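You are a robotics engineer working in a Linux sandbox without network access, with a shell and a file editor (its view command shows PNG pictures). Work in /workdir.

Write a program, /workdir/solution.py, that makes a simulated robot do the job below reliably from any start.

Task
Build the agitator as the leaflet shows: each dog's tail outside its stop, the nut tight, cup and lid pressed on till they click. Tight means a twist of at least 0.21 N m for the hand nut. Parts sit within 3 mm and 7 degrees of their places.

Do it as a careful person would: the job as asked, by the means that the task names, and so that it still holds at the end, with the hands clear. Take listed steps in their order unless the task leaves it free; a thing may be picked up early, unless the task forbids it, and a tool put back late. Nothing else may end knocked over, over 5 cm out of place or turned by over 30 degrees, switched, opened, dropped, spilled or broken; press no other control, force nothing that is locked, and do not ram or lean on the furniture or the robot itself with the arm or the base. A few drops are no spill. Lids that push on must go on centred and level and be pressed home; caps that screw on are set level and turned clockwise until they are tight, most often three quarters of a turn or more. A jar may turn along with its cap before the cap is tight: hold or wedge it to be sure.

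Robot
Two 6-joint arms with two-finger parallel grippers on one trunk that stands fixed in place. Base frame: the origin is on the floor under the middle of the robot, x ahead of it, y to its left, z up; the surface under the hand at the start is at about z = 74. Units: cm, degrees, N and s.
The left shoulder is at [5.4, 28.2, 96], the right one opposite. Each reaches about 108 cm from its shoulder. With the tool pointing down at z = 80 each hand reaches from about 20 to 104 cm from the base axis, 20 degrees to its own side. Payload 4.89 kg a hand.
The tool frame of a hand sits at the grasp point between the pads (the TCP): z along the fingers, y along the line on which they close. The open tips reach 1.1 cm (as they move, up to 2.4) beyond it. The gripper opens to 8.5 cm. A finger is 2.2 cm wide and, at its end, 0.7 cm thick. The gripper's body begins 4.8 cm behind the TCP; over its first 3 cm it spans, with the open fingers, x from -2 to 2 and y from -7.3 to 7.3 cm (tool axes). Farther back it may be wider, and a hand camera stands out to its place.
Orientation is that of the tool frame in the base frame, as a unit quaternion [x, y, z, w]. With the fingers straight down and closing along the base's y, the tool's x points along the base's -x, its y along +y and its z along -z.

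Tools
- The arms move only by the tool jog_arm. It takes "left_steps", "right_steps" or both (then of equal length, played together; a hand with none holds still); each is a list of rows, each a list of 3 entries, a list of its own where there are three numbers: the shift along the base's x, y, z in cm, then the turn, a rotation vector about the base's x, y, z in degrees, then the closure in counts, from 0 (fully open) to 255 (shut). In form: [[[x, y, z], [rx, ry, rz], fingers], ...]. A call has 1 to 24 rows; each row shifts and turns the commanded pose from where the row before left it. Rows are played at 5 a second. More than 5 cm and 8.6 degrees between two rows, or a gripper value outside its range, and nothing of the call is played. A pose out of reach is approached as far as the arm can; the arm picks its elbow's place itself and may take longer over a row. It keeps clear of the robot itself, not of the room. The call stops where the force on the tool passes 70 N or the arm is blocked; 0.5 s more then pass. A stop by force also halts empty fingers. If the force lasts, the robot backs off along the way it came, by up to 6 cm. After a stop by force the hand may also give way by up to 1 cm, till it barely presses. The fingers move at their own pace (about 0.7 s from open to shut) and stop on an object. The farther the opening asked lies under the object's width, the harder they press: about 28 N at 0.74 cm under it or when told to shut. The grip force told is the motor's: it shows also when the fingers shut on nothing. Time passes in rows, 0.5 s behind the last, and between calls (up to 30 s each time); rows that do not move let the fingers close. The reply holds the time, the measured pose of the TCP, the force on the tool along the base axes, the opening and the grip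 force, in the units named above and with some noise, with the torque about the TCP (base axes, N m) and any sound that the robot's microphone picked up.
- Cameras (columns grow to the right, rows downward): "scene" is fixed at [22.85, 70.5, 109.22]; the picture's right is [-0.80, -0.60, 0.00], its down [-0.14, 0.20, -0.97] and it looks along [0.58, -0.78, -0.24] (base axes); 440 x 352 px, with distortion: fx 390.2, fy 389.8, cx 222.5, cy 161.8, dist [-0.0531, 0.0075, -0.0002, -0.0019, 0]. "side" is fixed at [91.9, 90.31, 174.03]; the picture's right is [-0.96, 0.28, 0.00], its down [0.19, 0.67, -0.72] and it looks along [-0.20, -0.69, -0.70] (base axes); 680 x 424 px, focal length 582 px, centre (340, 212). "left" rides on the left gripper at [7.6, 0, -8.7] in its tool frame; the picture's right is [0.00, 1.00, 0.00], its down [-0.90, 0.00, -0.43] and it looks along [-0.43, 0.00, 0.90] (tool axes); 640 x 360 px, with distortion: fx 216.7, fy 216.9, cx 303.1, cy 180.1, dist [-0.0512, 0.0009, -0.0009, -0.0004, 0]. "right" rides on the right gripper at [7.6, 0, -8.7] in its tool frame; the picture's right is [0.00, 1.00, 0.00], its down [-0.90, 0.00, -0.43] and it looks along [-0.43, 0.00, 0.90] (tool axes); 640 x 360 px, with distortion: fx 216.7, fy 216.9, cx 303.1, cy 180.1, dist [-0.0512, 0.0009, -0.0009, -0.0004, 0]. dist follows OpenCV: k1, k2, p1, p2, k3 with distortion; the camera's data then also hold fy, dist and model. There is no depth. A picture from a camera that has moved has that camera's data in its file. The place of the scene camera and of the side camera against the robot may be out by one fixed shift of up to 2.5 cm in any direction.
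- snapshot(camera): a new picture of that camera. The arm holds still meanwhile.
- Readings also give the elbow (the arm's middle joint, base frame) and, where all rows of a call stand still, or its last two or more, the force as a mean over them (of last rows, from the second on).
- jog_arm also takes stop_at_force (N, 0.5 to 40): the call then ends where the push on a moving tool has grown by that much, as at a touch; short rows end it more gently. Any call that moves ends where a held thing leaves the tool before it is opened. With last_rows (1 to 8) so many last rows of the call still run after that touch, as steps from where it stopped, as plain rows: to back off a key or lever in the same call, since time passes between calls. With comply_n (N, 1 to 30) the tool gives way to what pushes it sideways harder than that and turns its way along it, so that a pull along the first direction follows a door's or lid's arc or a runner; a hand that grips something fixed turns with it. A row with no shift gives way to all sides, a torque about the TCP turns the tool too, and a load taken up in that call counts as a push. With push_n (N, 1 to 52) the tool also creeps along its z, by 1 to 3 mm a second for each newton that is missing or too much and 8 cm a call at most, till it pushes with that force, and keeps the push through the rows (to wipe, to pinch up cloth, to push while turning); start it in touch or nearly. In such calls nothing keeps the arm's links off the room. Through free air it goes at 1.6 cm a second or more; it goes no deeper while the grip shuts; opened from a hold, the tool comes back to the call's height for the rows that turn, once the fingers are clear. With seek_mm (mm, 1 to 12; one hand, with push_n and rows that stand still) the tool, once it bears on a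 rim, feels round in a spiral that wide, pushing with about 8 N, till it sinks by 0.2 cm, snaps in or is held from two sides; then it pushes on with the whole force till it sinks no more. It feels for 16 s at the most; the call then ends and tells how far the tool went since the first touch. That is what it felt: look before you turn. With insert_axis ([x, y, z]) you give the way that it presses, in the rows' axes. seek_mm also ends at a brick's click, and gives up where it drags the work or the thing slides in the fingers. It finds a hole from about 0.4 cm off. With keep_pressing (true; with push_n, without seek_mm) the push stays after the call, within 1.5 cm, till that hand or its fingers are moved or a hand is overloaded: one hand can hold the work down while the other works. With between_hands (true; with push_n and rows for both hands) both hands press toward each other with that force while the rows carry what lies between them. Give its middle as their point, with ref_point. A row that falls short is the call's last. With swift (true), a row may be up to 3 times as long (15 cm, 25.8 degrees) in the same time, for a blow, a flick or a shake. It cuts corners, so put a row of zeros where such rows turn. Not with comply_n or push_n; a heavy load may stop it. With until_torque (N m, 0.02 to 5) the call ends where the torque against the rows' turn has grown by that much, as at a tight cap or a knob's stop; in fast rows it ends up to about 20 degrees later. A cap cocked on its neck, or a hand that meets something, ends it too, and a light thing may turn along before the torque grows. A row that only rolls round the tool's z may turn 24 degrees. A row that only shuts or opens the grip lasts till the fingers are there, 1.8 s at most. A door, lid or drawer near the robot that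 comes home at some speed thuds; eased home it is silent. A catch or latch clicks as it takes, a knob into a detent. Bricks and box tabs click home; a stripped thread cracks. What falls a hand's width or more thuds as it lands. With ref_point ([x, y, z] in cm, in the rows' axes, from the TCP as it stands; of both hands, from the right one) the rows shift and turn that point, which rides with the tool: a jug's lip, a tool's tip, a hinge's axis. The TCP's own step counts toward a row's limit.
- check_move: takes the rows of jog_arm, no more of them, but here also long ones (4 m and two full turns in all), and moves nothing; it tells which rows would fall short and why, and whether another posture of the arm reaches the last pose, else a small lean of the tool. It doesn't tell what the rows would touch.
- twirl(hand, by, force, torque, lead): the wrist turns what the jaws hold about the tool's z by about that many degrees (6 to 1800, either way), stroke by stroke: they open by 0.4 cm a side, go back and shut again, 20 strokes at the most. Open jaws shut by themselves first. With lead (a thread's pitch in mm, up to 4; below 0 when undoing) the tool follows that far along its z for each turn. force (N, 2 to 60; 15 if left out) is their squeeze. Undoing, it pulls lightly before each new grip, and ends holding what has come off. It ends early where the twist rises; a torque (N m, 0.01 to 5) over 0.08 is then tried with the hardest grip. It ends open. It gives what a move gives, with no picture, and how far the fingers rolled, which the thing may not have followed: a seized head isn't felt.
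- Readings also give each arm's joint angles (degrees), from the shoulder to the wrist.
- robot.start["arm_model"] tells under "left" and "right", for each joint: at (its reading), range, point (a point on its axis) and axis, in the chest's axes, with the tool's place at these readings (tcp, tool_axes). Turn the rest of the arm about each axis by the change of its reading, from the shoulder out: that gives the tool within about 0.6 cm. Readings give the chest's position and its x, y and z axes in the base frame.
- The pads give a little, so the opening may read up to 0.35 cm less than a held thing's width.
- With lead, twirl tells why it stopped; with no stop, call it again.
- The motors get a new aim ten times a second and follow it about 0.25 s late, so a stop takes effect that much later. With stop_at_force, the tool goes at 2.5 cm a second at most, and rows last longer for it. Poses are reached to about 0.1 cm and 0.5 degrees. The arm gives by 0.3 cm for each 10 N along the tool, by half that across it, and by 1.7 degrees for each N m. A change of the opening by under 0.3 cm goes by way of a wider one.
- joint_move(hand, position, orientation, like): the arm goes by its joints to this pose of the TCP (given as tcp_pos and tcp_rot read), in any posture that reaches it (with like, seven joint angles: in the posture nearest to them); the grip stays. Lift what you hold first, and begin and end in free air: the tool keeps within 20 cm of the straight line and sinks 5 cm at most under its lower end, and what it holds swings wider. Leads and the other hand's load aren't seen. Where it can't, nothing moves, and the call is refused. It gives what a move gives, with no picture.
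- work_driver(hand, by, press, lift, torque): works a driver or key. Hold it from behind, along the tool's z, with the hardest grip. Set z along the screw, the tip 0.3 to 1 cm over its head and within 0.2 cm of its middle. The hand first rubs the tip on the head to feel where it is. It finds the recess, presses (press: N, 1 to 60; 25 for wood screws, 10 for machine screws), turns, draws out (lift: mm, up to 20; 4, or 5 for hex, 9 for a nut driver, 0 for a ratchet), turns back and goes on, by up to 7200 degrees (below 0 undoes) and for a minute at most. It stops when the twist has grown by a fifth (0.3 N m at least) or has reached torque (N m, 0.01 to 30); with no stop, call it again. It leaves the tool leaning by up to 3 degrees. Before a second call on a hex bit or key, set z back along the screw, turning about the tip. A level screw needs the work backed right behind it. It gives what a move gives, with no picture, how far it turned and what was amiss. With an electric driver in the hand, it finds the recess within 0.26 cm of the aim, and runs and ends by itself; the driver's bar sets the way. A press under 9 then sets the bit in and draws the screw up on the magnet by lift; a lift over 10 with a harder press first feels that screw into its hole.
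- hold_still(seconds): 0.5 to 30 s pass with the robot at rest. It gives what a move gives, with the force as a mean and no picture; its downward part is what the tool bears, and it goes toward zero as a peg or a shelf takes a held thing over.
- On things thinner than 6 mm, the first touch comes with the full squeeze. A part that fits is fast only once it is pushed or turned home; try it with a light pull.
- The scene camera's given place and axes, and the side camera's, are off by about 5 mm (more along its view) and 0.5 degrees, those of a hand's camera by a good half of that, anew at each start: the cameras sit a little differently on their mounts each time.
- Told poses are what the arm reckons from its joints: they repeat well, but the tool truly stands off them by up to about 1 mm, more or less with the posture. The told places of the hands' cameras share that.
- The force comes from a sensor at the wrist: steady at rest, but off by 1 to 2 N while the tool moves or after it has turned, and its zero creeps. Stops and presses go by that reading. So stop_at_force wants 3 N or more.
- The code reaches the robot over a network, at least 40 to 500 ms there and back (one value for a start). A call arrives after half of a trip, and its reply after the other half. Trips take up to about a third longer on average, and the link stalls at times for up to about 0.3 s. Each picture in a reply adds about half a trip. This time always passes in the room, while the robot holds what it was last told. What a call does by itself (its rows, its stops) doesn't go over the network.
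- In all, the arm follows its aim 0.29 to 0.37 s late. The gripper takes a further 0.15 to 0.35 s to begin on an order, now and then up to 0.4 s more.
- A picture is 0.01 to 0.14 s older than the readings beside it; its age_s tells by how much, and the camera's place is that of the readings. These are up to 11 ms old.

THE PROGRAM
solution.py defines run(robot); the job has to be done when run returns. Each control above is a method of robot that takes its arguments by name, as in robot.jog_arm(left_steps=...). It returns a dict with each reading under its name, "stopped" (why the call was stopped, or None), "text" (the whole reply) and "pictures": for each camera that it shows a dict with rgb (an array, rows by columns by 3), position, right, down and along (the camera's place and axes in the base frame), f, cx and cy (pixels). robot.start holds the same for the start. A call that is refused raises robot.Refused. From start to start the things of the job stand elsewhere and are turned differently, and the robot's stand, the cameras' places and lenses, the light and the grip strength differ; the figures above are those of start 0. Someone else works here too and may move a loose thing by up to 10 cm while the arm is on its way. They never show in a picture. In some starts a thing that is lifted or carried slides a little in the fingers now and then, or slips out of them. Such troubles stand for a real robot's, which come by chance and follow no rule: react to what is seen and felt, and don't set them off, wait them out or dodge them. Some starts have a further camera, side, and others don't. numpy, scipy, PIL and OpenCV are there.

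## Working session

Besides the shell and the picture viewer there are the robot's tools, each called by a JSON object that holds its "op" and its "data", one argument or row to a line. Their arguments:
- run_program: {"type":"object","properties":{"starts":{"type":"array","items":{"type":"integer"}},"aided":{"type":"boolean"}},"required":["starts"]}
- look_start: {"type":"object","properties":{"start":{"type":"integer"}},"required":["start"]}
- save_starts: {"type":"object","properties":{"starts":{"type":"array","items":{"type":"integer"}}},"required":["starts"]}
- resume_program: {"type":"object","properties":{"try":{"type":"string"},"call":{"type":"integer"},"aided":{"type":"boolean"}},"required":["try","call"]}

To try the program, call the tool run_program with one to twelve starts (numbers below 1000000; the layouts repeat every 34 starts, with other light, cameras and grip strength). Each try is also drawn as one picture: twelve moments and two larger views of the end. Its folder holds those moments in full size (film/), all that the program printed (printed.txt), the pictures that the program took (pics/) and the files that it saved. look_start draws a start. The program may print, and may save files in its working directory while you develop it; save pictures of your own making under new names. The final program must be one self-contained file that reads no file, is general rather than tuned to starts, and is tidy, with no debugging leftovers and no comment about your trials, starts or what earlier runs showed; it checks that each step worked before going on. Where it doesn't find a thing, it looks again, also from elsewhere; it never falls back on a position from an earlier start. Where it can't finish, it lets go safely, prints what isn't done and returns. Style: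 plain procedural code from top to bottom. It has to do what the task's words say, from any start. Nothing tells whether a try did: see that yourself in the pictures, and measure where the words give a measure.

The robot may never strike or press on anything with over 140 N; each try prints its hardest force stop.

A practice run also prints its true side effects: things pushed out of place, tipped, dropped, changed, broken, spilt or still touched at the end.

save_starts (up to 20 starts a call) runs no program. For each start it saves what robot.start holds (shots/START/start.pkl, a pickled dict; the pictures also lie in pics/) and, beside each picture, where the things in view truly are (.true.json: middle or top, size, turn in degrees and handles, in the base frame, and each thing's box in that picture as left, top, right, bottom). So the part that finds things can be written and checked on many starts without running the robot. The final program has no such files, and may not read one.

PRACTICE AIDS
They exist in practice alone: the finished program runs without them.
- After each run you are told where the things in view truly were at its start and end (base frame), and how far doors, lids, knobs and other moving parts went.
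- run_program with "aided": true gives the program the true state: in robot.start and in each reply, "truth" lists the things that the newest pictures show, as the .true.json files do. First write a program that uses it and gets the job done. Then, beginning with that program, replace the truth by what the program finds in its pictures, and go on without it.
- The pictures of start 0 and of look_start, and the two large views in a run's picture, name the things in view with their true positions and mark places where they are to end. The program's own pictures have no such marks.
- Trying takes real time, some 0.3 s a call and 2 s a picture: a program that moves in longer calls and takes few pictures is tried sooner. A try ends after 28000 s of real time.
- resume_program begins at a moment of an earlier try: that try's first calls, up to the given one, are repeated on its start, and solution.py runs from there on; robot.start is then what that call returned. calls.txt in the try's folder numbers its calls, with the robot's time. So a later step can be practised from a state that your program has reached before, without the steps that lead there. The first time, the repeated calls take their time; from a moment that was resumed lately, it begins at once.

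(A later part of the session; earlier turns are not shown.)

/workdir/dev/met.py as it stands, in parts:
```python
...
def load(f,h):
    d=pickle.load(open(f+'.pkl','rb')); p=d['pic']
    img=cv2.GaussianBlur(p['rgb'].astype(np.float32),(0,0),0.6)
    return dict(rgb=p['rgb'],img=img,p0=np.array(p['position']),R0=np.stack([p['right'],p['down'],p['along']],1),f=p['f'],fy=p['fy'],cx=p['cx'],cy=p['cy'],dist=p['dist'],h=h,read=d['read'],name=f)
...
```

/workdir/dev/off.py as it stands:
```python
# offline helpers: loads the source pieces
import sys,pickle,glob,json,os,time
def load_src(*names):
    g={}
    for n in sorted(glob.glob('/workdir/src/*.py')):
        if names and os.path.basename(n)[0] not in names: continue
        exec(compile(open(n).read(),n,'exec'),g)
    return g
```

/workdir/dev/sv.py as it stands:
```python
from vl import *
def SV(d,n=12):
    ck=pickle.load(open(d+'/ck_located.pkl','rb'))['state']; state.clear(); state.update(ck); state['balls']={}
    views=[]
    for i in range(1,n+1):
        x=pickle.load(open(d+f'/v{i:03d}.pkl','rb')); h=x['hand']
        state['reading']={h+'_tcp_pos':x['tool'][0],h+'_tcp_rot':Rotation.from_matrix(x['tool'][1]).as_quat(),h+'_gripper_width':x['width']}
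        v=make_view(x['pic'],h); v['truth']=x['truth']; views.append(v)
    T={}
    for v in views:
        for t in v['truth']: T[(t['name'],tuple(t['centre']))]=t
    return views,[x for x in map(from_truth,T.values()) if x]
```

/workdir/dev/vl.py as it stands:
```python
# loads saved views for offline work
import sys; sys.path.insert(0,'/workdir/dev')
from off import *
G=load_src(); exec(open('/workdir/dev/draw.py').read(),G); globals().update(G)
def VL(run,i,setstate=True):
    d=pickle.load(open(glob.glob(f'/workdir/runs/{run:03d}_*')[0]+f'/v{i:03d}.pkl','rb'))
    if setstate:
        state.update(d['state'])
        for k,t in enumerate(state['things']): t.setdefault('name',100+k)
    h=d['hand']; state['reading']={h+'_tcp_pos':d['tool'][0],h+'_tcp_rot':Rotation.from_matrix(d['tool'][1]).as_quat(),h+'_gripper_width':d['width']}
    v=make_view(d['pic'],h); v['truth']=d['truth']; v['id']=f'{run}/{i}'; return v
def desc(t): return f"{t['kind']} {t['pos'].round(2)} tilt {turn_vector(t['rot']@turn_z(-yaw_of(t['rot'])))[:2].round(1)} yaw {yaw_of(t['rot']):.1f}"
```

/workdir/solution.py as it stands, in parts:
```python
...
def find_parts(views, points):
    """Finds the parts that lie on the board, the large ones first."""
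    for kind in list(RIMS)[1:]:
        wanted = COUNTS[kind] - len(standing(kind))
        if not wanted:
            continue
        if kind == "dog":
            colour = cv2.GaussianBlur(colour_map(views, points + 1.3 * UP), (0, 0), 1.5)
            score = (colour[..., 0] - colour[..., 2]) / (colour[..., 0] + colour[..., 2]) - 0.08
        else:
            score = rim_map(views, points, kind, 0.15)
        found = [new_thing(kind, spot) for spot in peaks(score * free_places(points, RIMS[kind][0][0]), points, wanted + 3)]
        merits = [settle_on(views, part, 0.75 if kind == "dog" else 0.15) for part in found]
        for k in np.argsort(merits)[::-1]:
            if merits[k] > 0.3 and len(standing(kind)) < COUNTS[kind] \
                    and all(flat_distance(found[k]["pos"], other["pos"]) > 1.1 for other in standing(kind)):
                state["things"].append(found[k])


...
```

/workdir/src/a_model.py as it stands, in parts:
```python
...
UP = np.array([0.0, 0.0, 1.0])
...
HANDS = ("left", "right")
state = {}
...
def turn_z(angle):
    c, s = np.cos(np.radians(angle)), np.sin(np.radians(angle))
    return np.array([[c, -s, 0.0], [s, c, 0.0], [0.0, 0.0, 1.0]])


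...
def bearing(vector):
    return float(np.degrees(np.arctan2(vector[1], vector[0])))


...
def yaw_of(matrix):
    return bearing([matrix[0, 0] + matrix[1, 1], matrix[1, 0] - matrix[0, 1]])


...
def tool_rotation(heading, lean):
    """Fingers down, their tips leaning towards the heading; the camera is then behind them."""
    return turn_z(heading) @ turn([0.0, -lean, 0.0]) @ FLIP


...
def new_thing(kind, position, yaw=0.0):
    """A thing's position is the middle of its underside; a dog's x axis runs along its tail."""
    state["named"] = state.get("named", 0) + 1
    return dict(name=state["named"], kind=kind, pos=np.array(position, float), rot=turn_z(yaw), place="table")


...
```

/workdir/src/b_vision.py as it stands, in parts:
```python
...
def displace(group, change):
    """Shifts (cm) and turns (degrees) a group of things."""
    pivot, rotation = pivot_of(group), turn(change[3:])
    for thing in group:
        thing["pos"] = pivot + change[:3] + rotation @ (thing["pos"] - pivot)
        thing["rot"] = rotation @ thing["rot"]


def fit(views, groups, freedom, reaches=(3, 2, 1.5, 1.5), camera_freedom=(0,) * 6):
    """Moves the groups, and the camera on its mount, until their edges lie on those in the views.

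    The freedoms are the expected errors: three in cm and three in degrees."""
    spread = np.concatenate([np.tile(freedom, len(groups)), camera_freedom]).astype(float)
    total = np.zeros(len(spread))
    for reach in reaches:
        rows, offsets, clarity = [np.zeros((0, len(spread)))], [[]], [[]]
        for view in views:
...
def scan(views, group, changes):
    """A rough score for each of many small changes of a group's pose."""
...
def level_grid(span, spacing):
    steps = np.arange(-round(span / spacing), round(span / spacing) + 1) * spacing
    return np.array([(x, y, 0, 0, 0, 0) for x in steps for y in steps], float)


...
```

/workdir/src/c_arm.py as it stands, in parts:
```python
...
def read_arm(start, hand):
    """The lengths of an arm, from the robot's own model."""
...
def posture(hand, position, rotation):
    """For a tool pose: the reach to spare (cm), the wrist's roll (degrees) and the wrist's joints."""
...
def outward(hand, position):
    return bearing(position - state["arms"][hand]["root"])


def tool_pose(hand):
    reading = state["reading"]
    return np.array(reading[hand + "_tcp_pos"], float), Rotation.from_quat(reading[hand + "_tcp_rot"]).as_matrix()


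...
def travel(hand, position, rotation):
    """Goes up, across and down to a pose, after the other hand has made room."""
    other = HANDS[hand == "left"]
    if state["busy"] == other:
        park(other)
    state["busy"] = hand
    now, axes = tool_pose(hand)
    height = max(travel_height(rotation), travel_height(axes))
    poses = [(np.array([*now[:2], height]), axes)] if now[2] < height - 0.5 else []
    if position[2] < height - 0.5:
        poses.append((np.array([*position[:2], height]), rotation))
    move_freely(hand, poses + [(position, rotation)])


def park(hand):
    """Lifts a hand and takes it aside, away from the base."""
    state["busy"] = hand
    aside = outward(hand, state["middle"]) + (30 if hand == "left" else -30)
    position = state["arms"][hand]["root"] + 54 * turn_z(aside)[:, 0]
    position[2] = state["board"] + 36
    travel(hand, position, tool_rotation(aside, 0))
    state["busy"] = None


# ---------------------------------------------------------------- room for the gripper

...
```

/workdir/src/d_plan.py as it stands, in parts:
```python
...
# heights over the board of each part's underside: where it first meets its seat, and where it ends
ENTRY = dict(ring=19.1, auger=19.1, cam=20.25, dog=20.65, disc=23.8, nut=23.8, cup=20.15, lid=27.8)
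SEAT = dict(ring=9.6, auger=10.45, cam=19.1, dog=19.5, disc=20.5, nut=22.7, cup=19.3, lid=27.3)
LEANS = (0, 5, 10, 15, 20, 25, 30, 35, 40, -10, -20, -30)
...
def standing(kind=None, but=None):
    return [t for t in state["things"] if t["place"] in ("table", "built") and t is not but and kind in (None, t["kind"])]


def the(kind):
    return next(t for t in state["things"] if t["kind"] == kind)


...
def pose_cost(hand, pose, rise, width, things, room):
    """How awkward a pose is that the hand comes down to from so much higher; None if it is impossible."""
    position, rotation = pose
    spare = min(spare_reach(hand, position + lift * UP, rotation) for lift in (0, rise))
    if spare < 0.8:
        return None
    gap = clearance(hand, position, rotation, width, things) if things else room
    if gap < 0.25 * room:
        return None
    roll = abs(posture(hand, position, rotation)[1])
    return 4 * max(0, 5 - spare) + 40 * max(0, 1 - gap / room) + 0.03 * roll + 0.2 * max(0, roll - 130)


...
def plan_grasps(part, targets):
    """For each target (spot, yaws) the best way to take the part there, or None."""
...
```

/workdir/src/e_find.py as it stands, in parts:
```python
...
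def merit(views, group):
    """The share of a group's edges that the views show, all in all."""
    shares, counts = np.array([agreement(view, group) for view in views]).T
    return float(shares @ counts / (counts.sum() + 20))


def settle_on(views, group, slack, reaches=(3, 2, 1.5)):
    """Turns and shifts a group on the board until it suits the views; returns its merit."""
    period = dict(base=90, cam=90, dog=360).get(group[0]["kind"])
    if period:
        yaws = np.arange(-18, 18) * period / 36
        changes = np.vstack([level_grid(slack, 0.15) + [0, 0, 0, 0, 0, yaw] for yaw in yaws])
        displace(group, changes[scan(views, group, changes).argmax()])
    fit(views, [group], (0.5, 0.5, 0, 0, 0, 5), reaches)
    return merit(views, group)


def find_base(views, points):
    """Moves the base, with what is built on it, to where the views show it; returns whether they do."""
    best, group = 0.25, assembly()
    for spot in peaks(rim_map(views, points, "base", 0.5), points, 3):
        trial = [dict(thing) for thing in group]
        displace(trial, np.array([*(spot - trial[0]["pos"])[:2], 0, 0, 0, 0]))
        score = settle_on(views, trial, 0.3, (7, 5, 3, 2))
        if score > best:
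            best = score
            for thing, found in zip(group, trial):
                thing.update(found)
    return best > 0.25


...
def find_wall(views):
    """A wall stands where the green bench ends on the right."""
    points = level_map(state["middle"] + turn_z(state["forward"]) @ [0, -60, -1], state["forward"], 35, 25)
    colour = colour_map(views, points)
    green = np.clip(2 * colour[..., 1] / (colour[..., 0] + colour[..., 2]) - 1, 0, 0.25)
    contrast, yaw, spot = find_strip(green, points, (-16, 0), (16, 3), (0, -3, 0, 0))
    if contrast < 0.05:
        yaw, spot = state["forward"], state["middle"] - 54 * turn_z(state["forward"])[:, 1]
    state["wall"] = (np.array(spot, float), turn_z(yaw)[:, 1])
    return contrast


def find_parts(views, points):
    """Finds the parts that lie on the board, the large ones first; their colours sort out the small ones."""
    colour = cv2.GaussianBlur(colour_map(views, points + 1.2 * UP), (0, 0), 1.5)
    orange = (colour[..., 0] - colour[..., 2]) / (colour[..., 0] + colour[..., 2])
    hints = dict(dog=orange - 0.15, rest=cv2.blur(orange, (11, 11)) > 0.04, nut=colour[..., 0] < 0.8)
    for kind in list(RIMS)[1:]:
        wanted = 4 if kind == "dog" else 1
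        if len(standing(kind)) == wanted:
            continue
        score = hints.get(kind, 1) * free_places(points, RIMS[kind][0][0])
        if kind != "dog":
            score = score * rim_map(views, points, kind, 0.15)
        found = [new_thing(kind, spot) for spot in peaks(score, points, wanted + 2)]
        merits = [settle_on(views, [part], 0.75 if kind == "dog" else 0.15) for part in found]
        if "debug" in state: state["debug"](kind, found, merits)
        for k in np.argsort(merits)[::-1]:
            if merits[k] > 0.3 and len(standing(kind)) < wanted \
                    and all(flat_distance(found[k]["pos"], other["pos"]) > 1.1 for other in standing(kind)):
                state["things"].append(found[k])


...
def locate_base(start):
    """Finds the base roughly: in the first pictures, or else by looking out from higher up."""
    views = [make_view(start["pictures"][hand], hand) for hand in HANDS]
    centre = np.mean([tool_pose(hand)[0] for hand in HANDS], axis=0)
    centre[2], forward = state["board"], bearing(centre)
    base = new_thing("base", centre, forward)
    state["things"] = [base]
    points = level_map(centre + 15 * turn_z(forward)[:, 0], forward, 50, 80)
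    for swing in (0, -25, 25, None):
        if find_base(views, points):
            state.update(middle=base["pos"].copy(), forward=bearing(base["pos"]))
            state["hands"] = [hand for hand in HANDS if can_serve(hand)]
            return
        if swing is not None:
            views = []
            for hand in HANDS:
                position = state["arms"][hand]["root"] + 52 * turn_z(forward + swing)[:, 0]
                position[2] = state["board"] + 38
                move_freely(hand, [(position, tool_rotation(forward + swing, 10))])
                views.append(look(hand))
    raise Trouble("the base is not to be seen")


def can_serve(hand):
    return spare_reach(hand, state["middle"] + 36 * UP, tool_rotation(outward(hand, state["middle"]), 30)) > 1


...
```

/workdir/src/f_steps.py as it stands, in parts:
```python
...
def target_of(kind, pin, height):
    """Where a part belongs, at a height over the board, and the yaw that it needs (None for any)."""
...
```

```bash
cd /workdir && python - <<'E'
p='src/e_find.py'; s=open(p).read()
a=s.index('def settle_on'); b=s.index('def find_base')
s=s[:a]+'''def settle_on(views, group, slack, reaches=(3, 2, 1.5)):
    """Turns and shifts a group on the board until it suits the nearest views; returns its merit."""
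    views = sorted(views, key=lambda view: np.linalg.norm(view["pos"] - group[0]["pos"]))[:8]
    period = dict(base=90, cam=90, dog=360).get(group[0]["kind"])
    if period:
        options, shifts = [], level_grid(slack, 0.15)
        for yaw in np.arange(-12, 12) * period / 24:
            score = scan(views, moved(group, np.array([0, 0, 0, 0, 0, yaw])), shifts)
            options.append((score.max(), *shifts[score.argmax(), :5], yaw))
        displace(group, np.array(max(options)[1:]))
    fit(views, [group], (0.5, 0.5, 0, 0, 0, 5), reaches)
    return merit(views, group)


'''+s[b:]
s=s.replace('''        trial = [dict(thing) for thing in group]
        displace(trial, np.array([*(spot - trial[0]["pos"])[:2], 0, 0, 0, 0]))
''','''        trial = moved(group, np.array([*(spot - group[0]["pos"])[:2], 0, 0, 0, 0]))
''')
s=s.replace("if merits[k] > 0.3 and","if merits[k] > (0.55 if kind == \"rest\" else 0.38) and")
open(p,'w').write(s)
p='src/b_vision.py'; s=open(p).read()
s=s.replace('''def fit(views,''','''def moved(group, change):
    """A displaced copy of a group."""
    copy = [dict(thing) for thing in group]
    displace(copy, change)
    return copy


def fit(views,''',1)
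s=s.replace('''        trial = [dict(thing) for thing in group]
        displace(trial, start)
''','''        trial = moved(group, start)
''')
open(p,'w').write(s)
E
python dev/t9.py | sed 's/cup.*|   disc/disc/'
```

```text
/workdir/runs/018_start1
 wall 0.2 -0.9 55.2 leaflet [ 15.9 -22.9  -0. ] -0.2 0.41
   disc 0.65*(0.11) 0.22 0.20 |   cam 0.50*(0.09,1) 0.18 0.14 |   ring 0.59*(0.12) 0.16 0.11 |   rest 0.29 0.42 0.21 |   nut 0.61*(0.08) 0.16 0.19 |   dog 0.75*(0.18,0) 0.76*(0.18,1) 0.70*(0.09,2) 0.78*(0.27,1) 0.12 0.19 |12.7
/workdir/runs/018_start14
 wall 0.19 0.0 58.4 leaflet [ 16.  -22.6  -0. ] 0.4 0.42
   disc 0.24 0.54*(0.07) 0.26 |   cam 0.21 0.16 0.54*(0.14,0) |   ring 0.56*(0.18) 0.15 0.14 |   rest 0.76 0.25 0.22 |   nut 0.68*(0.07) 0.18 0.15 |   dog 0.75*(0.06,1) 0.69*(0.05,0) 0.76*(0.06,1) 0.74*(0.05,0) 0.12 0.20 |12.1
/workdir/runs/018_start18
 wall 0.18 0.1 58.1 leaflet [ 15.8 -22.6  -0. ] -0.2 0.49
   disc 0.59*(0.14) 0.26 0.37 |   cam 0.62*(0.11,-0) 0.16 0.33 |   ring 0.21 0.64*(0.19) 0.24 |   rest 0.21 0.28 0.39 |   nut 0.54*(0.11) 0.30 0.17 |   dog 0.71*(0.11,2) 0.71*(0.02,2) 0.69*(0.10,1) 0.75*(0.15,1) 0.11 0.09 |11.8
/workdir/runs/018_start19
 wall 0.19 -0.6 60.0 leaflet [ 15.9 -22.4  -0. ] 0.4 0.48
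   disc 0.64*(0.16) 0.35 0.20 |   cam 0.60*(0.06,0) 0.14 0.23 |   ring 0.61*(0.07) 0.21 0.23 |   rest 0.73 0.28 0.46 |   nut 0.56*(0.32) 0.31 0.09 |   dog 0.73*(0.04,1) 0.72*(0.15,-0) 0.78*(0.07,2) 0.76*(0.04,2) 0.17 0.10 |11.9
/workdir/runs/018_start22
 wall 0.19 -0.2 58.6 leaflet [ 15.7 -22.7  -0. ] -0.3 0.43
   disc 0.59*(0.19) 0.21 0.28 |   cam 0.52*(0.16,-0) 0.21 0.23 |   ring 0.63*(0.02) 0.19 0.19 |   rest 0.69 0.29 0.28 |   nut 0.69*(0.14) 0.30 0.27 |   dog 0.63*(0.13,1) 0.71*(0.14,1) 0.71*(0.10,0) 0.71*(0.17,4) 0.15 0.11 |11.0
/workdir/runs/018_start24
 wall 0.21 0.1 56.0 leaflet [ 15.7 -22.8  -0. ] -0.8 0.45
   disc 0.25 0.49*(0.09) 0.20 |   cam 0.20 0.43*(0.06,0) 0.18 |   ring 0.72*(0.11) 0.18 0.12 |   rest 0.70 0.23 0.15 |   nut 0.59*(0.16) 0.24 0.28 |   dog 0.72*(0.07,0) 0.75*(0.02,0) 0.77*(0.12,2) 0.10 0.10 0.82*(0.05,0) |10.8
/workdir/runs/018_start27
 wall 0.19 0.1 56.2 leaflet [ 15.6 -22.8  -0. ] -0.3 0.46
   disc 0.76*(0.08) 0.27 0.19 |   cam 0.54*(0.10,0) 0.23 0.23 |   ring 0.68*(0.12) 0.19 0.21 |   rest 0.71 0.30 0.30 |   nut 0.65*(0.19) 0.22 0.26 |   dog 0.78*(0.12,-0) 0.75*(0.11,0) 0.73*(0.04,1) 0.78*(0.08,1) 0.11 0.13 |10.3
/workdir/runs/018_start5
 wall 0.19 0.3 54.2 leaflet [ 15.9 -23.   -0. ] 0.0 0.43
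   disc 0.70*(0.11) 0.22 0.22 |   cam 0.48*(0.03,0) 0.14 0.22 |   ring 0.62*(0.07) 0.18 0.32 |   rest 0.32 0.23 0.42 |   nut 0.67*(0.18) 0.30 0.12 |   dog 0.70*(0.09,2) 0.71*(0.06,1) 0.72*(0.12,2) 0.71*(0.12,0) 0.08 0.15 |9.5
/workdir/runs/018_start9
 wall 0.2 -0.1 55.1 leaflet [ 15.9 -22.5  -0. ] 0.0 0.48
   disc 0.65*(0.16) 0.27 0.23 |   cam 0.69*(0.04,0) 0.20 0.24 |   ring 0.70*(0.09) 0.20 0.17 |   rest 0.76 0.31 0.25 |   nut 0.67*(0.10) 0.34 0.11 |   dog 0.77*(0.06,1) 0.79*(0.14,1) 0.78*(0.07,1) 0.10 0.20 0.22 |9.5
```

```bash
cd /workdir && python - <<'E'
p='src/c_arm.py'; s=open(p).read()
a=s.index('def park(hand)'); b=s.index('# ---------------------------------------------------------------- room for')
s=s[:a]+'''def wall_gap(hand, position, rotation):
    """How far inside the end of the bench the wrist's joints stay."""
    spot, normal = state["wall"]
    return float(((posture(hand, position, rotation)[2] - spot) @ normal).min())


def park_pose(hand):
    """A pose drawn back and aside from the base, as far as the wall allows."""
    for swing in range(45, -1, -3):
        aside = outward(hand, state["middle"]) + (swing if hand == "left" else -swing)
        position = state["arms"][hand]["root"] + 46 * turn_z(aside)[:, 0]
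        position[2] = state["board"] + 36
        if wall_gap(hand, position, tool_rotation(aside, 0)) > 8:
            break
    return position, tool_rotation(aside, 0)


def park(hand):
    state["busy"] = hand
    travel(hand, *state["parks"][hand])
    state["busy"] = None


def note_wall(spot, yaw):
    state["wall"] = (np.array(spot, float), turn_z(yaw)[:, 1])
    state["parks"] = {hand: park_pose(hand) for hand in HANDS}
    state["parked"] = {}
    for hand, pose in state["parks"].items():
        joints = posture(hand, *pose)[2]
        state["parked"][other_hand(hand)] = np.vstack([joints, (joints[0] + state["arms"][hand]["root"]) / 2])[:, :2]


def has_room(hand, position, rotation):
    """Whether the wrist keeps clear of the wall and of the other, parked arm."""
    joints = np.vstack([posture(hand, position, rotation)[2], position])[:, None, :2]
    return wall_gap(hand, position, rotation) > 3 and np.linalg.norm(joints - state["parked"][hand], axis=2).min() > 16


'''+s[b:]
s=s.replace('''    other = HANDS[hand == "left"]
    if state["busy"] == other:
        park(other)
''','''    if state["busy"] == other_hand(hand):
        park(other_hand(hand))
''')
s=s.replace('''def tool_pose(hand):''','''def other_hand(hand):
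    return HANDS[hand == "left"]


def tool_pose(hand):''')
open(p,'w').write(s)
p='src/d_plan.py'; s=open(p).read()
s=s.replace("    if spare < 0.8:\n","    if spare < 0.8 or not has_room(hand, position, rotation):\n")
s=s.replace('''SEAT = dict(ring=9.6, auger=10.45, cam=19.1, dog=19.5, disc=20.5, nut=22.7, cup=19.3, lid=27.3)''','''SEAT = dict(ring=9.6, auger=10.45, cam=19.05, dog=19.45, disc=20.45, nut=22.65, cup=19.55, lid=27.4)''')
s=s.replace("nut=23.8, cup=20.15, lid=27.8)","nut=23.8, cup=20.15, lid=28.0)")
open(p,'w').write(s)
p='src/e_find.py'; s=open(p).read()
s=s.replace('''    if contrast < 0.05:
        yaw, spot = state["forward"], state["middle"] - 54 * turn_z(state["forward"])[:, 1]
    state["wall"] = (np.array(spot, float), turn_z(yaw)[:, 1])
    return contrast
''','''    if contrast > 0.08:
        note_wall(spot, yaw)
''')
s=s.replace('''            state["hands"] = [hand for hand in HANDS if can_serve(hand)]
''','''            state["hands"] = [hand for hand in HANDS if can_serve(hand)]
            note_wall(base["pos"] - 54 * turn_z(state["forward"])[:, 1], state["forward"])
''')
s=s.replace('''state["middle"] + 36 * UP, tool_rotation(outward(hand, state["middle"]), 30)) > 1''','''state["middle"] + 28 * UP, tool_rotation(outward(hand, state["middle"]), 40)) > 1''')
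s=s.replace("points, wanted + 2)","points, wanted + 3)").replace("else 0.38)","else 0.33)")
open(p,'w').write(s)
E
cat dev/t3.py; cat > dev/t3.py <<'E'
from vl import *
import json,itertools
W=pickle.load(open('/workdir/dev/walls.pkl','rb'))
def setup(s):
    d=pickle.load(open(f'/workdir/shots/{s}/start.pkl','rb')); T={}
    for c in ('scene','left','right','side'):
        for t in json.load(open(f'/workdir/shots/{s}/pics/000_{c}.true.json'))['things']: T[(t['name'],tuple(t['centre']))]=t
    state.clear(); state.update(reading=d,board=74.9,balls={},held=None,arms={h:read_arm(d,h) for h in HANDS})
    state['things']=[x for x in map(from_truth,T.values()) if x and x['kind']!='leaflet']; b=the('base'); y=yaw_of(b['rot'])+90
    state['things']+=[new_thing('leaflet',b['pos']+turn_z(y)@[15.8,-22.7,0],y),new_thing('rest',b['pos']+turn_z(y)@[-10,28.6,0])]
    state.update(middle=b['pos'].copy(),forward=bearing(b['pos'])); state['hands']=[h for h in HANDS if can_serve(h)]
    yaw=45 if s==32 else 0; p,n=W[s]; dist=58.3 if s==14 else (b['pos']-p)@n
    note_wall(b['pos']-dist*turn_z(yaw)[:,1],yaw); return b
def f(p): return 'NONE' if not p else f"{p['hand'][0]}{p['lean']}{'p' if p['way'][2] and p['way'][3]>2 else ''}/{p['cost']:.0f}"
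if __name__=='__main__':
  for s in map(int,sys.argv[1:]):
    b=setup(s); y=yaw_of(b['rot']); out=[]; t0=time.time()
    for k in ('ring','auger','cam','dog','disc','nut','cup','lid'):
        if k=='dog':
            tg=[(a,[c]) for a,c in (target_of('dog',i,SEAT['dog']) for i in range(4))]; ds=standing('dog'); P=[plan_grasps(d,tg) for d in ds]
            best=min(itertools.permutations(range(4),len(ds)),key=lambda q:sum(P[i][j]['cost'] if P[i][j] else 1000 for i,j in enumerate(q)))
            out.append('['+' '.join(f(P[i][j]) for i,j in enumerate(best))+']')
            for i,j in enumerate(best): ds[i].update(pos=tg[j][0],rot=turn_z(tg[j][1][0]),place='built')
            continue
        p=the(k); pl=plan_grasps(p,[(b['pos']+(17.5 if k=='ring' else 23.3 if k=='nut' else SEAT[k])*UP,[y+90*i for i in range(4)])])[0]; out.append(f(pl))
        p.update(pos=b['pos']+SEAT[k]*UP,rot=turn_z(y),place='built')
    print(s,''.join(h[0] for h in state['hands']),' '.join(out),round(time.time()-t0),flush=True)
E
(python dev/t3.py $(seq 0 16) > /tmp/a.txt 2>&1 &  python dev/t3.py $(seq 17 33) > /tmp/b.txt 2>&1; wait); cat /tmp/a.txt /tmp/b.txt
```

```text
import sys; sys.path.insert(0,'dev')
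from off import *
G=load_src('a','b','c','d'); exec(open('dev/draw.py').read(),G); globals().update(G)
def setup(s):
    st=pickle.load(open(f'shots/{s}/start.pkl','rb')); th={}
    for f in glob.glob(f'shots/{s}/pics/*.true.json'):
        for t in json.load(open(f))['things']: th[(t['name'],tuple(t['centre']))]=t
    state.update(things=[x for x in map(from_truth,th.values()) if x and x['kind']!='leaflet'],arms={h:read_arm(st,h) for h in HANDS},board=74.9,balls={},held=None)
    b=the('base'); y=yaw_of(b['rot'])+90
    state['things'].append(new_thing('leaflet',b['pos']+turn_z(y)@[15.5,-22.5,0],y)); return st
if __name__=='__main__':
  for s in range(34):
    st=setup(s); b=the('base'); y=yaw_of(b['rot']); t0=time.time(); out=f'{s:2d}'
    if s==0: print(state['arms'],[posture(h,np.array(st[h+'_tcp_pos']),Rotation.from_quat(st[h+'_tcp_rot']).as_matrix())[:2] for h in HANDS])
    def fmt(p): return '--------' if not p else f"{p['hand'][0]}{p['lean']:3d}c{p['cost']:3.0f}"
    for k in 'ring auger cam dog disc nut cup lid'.split():
        if k=='dog':
            dogs=standing('dog'); tg=[(b['pos']+b['rot']@p+SEAT[k]*UP,[y+90*i+67]) for i,p in enumerate(PINS)]
            P=[plan_grasps(d,tg) for d in dogs]
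            import itertools
            best=min(itertools.permutations(range(4)),key=lambda q:sum(P[i][j]['cost'] if P[i][j] else 1000 for i,j in enumerate(q)))
            out+=' dogs['+' '.join(fmt(P[i][j])+(f"w{P[i][j]['way'][0]}" if P[i][j] else '') for i,j in enumerate(best))+']'
            for i,j in enumerate(best): dogs[i].update(pos=tg[j][0],rot=turn_z(tg[j][1][0]),place='built')
            continue
        t=the(k); spot=b['pos']+(SEAT[k] if k!='ring' else 17)*UP
        p=plan_grasps(t,[(spot,[y+90*i for i in range(4)])])[0]; out+=f' {k}:'+fmt(p)
        t.update(pos=b['pos']+SEAT[k]*UP,rot=b['rot'],place='built')
    print(out,round(time.time()-t0,1),flush=True)
0 lr r15/5 l25/8 r15/6 [r15p/43 r15p/23 r20p/29 r10p/20] l25/9 l20/6 r15/5 r20/6 2
1 lr l15/6 l25/8 r20/8 [r10/49 r30/42 r25p/62 r20p/24] l20/24 l15/6 r20/6 r25/11 2
2 lr l15/5 l20/6 r0/2 [r5p/19 r10p/20 r5p/20 r15p/24] l15/5 l15/5 r0/1 r10/4 2
3 lr l10/3 l20/6 r10/5 [r-20p/26 r10p/20 r15p/22 r20p/26] l15/5 l10/3 r15/5 r20/6 2
4 lr l10/3 l20/6 r15/6 [r-10p/25 l15p/20 r10p/20 r15p/22] l10/3 l10/3 r15/5 r20/6 2
5 lr r30/12 r35/17 r5/4 [r15p/42 r5p/19 r10p/19 r5p/19] r5/2 l30/13 r5/3 r10/5 2
6 lr r15/5 l30/15 r15/5 [r20p/33 r30/42 r15p/24 r-20p/27] l25/12 l25/11 r20/6 r25/9 2
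7 lr l20/6 l25/8 r15/6 [r15p/23 l20p/25 r20p/25 r20p/25] l20/6 l20/8 r15/6 r25/9 2
8 lr l30/13 l35/17 r15/5 [r20p/35 r20p/38 r-20p/27 r15p/21] r20/6 l30/12 r20/6 r25/9 2
9 lr l25/9 l30/12 r20/8 [r20p/37 r10p/27 r20p/30 r10/69] l25/9 l25/9 r20/6 r25/9 1
10 lr l15/5 l30/12 r5/4 [r20p/25 r5p/19 r30p/30 r-10p/27] l20/6 l15/6 r10/3 r15/6 2
11 lr l5/2 l20/6 r5/3 [l5p/23 r10p/42 r0p/32 r-20p/27] l10/4 l5/3 r5/3 r15/5 2
12 lr l0/0 l20/6 l10/4 [r15p/22 r-20p/40 r20p/36 r20p/24] l5/4 l0/0 r15/5 r25/9 2
13 lr l10/5 l20/6 r15/5 [r0p/56 r15p/21 l15p/21 r20p/26] l10/3 l10/3 r15/5 r25/9 2
14 lr l10/3 l20/6 r10/4 [r20p/26 r10p/23 r5p/19 r5p/19] l10/3 l15/6 r10/3 r20/6 2
15 lr l25/9 l30/12 r20/7 [r-20p/41 r15p/22 r-20p/27 r20p/29] l25/9 l25/9 r20/6 r25/9 2
16 lr r5/2 l20/6 r5/2 [r5p/19 r5p/24 r10p/36 r15p/23] l10/5 l10/3 r5/3 r15/5 2
17 lr r0/0 l20/8 r0/1 [r5p/21 r5p/35 r10p/19 r5p/32] l15/6 l15/5 r0/1 r10/3 2
18 lr l20/6 l25/8 l20/8 [NONE l35/45 r30p/29 r30p/31] l20/24 l20/6 r30/12 r35/18 2
19 lr l15/7 l30/12 l25/11 [r30p/31 r40/50 r25p/34 NONE] l20/6 l15/6 r30/12 r35/18 1
20 lr l5/2 l20/6 r10/4 [r5p/20 r20p/23 r15p/22 r-10p/25] l5/2 l5/2 r10/3 r20/6 2
21 lr l20/7 l25/8 r0/0 [r5p/20 r5p/20 r15p/46 r5p/20] l20/6 r15/5 r0/1 r15/5 2
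22 lr r0/0 l30/12 r0/1 [r5p/19 r5p/19 r5p/21 r5p/19] l20/8 l20/7 r0/1 r10/3 2
23 lr l15/5 l20/6 l15/5 [r30p/35 r25p/28 r20p/39 l20p/22] l15/5 l30/12 r25/9 r30/15 2
24 lr r20/6 l35/24 r20/8 [r15p/22 r20p/38 r-20p/30 r25p/26] l35/18 l35/18 r20/6 r30/12 2
25 lr l20/6 l25/8 r15/6 [NONE l15p/21 r15p/22 r20p/23] l20/6 l20/6 r15/5 r20/7 2
26 lr l10/4 l25/8 r15/5 [r15p/21 r20p/29 r-10p/23 r10p/23] l15/5 l10/4 r15/5 r20/6 2
27 lr l20/8 l25/12 r0/1 [r5p/20 r5p/19 r5p/19 r5p/20] r0/0 r20/6 r0/0 r10/3 2
28 lr l0/1 l20/6 l10/4 [r20p/32 r20p/23 r20p/27 r25p/57] l0/1 l0/0 r20/7 r30/12 2
29 lr l5/2 l20/6 r20/7 [r20p/38 r20p/23 r20p/24 r15p/23] l5/3 l5/2 r20/6 r25/9 2
30 lr l10/3 l25/9 r10/5 [r10p/21 r15p/25 r20p/29 r10p/21] l10/4 l10/3 r10/5 r20/6 2
31 lr l10/3 l20/7 r15/5 [r20p/25 r15p/23 r15p/42 l15p/22] l10/3 l10/3 r15/5 r25/9 2
32 l l0/1 l-20/6 l0/0 [l5p/21 l5p/20 l5p/18 l5p/20] l0/0 l0/0 l0/0 l5/2 2
33 lr r10/4 l30/13 r15/5 [r15p/27 r20p/30 r10p/21 r10/37] l25/9 l25/9 r20/6 r25/11 2
```

```bash
cd /workdir && ls -la . src dev && wc -l src/*.py
```

```text
.:
total 3796
drwxr-xr-x  8 agent agent    4096 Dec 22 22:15 .
drwxr-xr-x 22 root  root     4096 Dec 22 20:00 ..
-rw-r--r--  1 agent agent     622 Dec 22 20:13 crop.py
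drwxr-xr-x  2 agent agent    4096 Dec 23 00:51 dev
-rw-r--r--  1 agent agent     680 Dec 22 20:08 lay.py
-rw-r--r--  1 agent agent 1427662 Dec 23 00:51 m.png
-rw-r--r--  1 agent agent 2349930 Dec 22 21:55 m2.png
-rw-r--r--  1 agent agent     656 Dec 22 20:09 mont.py
drwxr-xr-x  2 agent agent    4096 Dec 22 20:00 pics
drwxr-xr-x 27 agent agent    4096 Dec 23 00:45 runs
drwxr-xr-x 36 agent agent    4096 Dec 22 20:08 shots
-rw-r--r--  1 agent agent   55114 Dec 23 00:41 solution.py
drwxr-xr-x  2 agent agent    4096 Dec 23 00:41 src
drwxr-xr-x  3 agent agent    4096 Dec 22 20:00 start0

dev:
total 132
drwxr-xr-x 2 agent agent 4096 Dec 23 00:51 .
drwxr-xr-x 8 agent agent 4096 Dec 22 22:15 ..
-rw-r--r-- 1 agent agent  601 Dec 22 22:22 build.py
-rw-r--r-- 1 agent agent 5238 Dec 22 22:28 dbg.py
-rw-r--r-- 1 agent agent  823 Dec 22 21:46 dl.pkl
-rw-r--r-- 1 agent agent 1059 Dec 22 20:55 dr.pkl
-rw-r--r-- 1 agent agent 1373 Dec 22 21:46 dr2.pkl
-rw-r--r-- 1 agent agent 1750 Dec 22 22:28 draw.py
-rw-r--r-- 1 agent agent 2524 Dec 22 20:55 m1.py
-rw-r--r-- 1 agent agent 1278 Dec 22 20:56 m2.py
-rw-r--r-- 1 agent agent 3282 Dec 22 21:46 m3.py
-rw-r--r-- 1 agent agent 1170 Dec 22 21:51 m4.py
-rw-r--r-- 1 agent agent 4119 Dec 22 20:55 met.py
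-rw-r--r-- 1 agent agent  292 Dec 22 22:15 off.py
-rw-r--r-- 1 agent agent  802 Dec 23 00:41 r.py
-rw-r--r-- 1 agent agent 1479 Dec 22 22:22 r1.py
-rw-r--r-- 1 agent agent 2224 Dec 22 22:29 rlib.py
-rw-r--r-- 1 agent agent  620 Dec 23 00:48 sv.py
-rw-r--r-- 1 agent agent 1254 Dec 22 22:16 t1.py
-rw-r--r-- 1 agent agent  838 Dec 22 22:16 t2.py
-rw-r--r-- 1 agent agent 2118 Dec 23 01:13 t3.py
-rw-r--r-- 1 agent agent  334 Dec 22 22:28 t4.py
-rw-r--r-- 1 agent agent  437 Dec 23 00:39 t5.py
-rw-r--r-- 1 agent agent  843 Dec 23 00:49 t6.py
-rw-r--r-- 1 agent agent  620 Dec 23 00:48 t7.py
-rw-r--r-- 1 agent agent 1032 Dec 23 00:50 t8.py
-rw-r--r-- 1 agent agent 1420 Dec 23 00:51 t9.py
-rw-r--r-- 1 agent agent  806 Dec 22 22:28 vl.py
-rw-r--r-- 1 agent agent 3930 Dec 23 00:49 walls.pkl
-rw-r--r-- 1 agent agent  785 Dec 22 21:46 x1.py
-rw-r--r-- 1 agent agent 2429 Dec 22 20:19 xlib.py

src:
total 68
drwxr-xr-x 2 agent agent  4096 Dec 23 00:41 .
drwxr-xr-x 8 agent agent  4096 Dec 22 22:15 ..
-rw-r--r-- 1 agent agent  7127 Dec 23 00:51 a_model.py
-rw-r--r-- 1 agent agent 11762 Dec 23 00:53 b_vision.py
-rw-r--r-- 1 agent agent  9779 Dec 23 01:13 c_arm.py
-rw-r--r-- 1 agent agent  5270 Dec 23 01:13 d_plan.py
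-rw-r--r-- 1 agent agent 11165 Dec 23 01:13 e_find.py
-rw-r--r-- 1 agent agent  5249 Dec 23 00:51 f_steps.py
  162 src/a_model.py
  241 src/b_vision.py
  224 src/c_arm.py
  100 src/d_plan.py
  228 src/e_find.py
  135 src/f_steps.py
 1090 total
```

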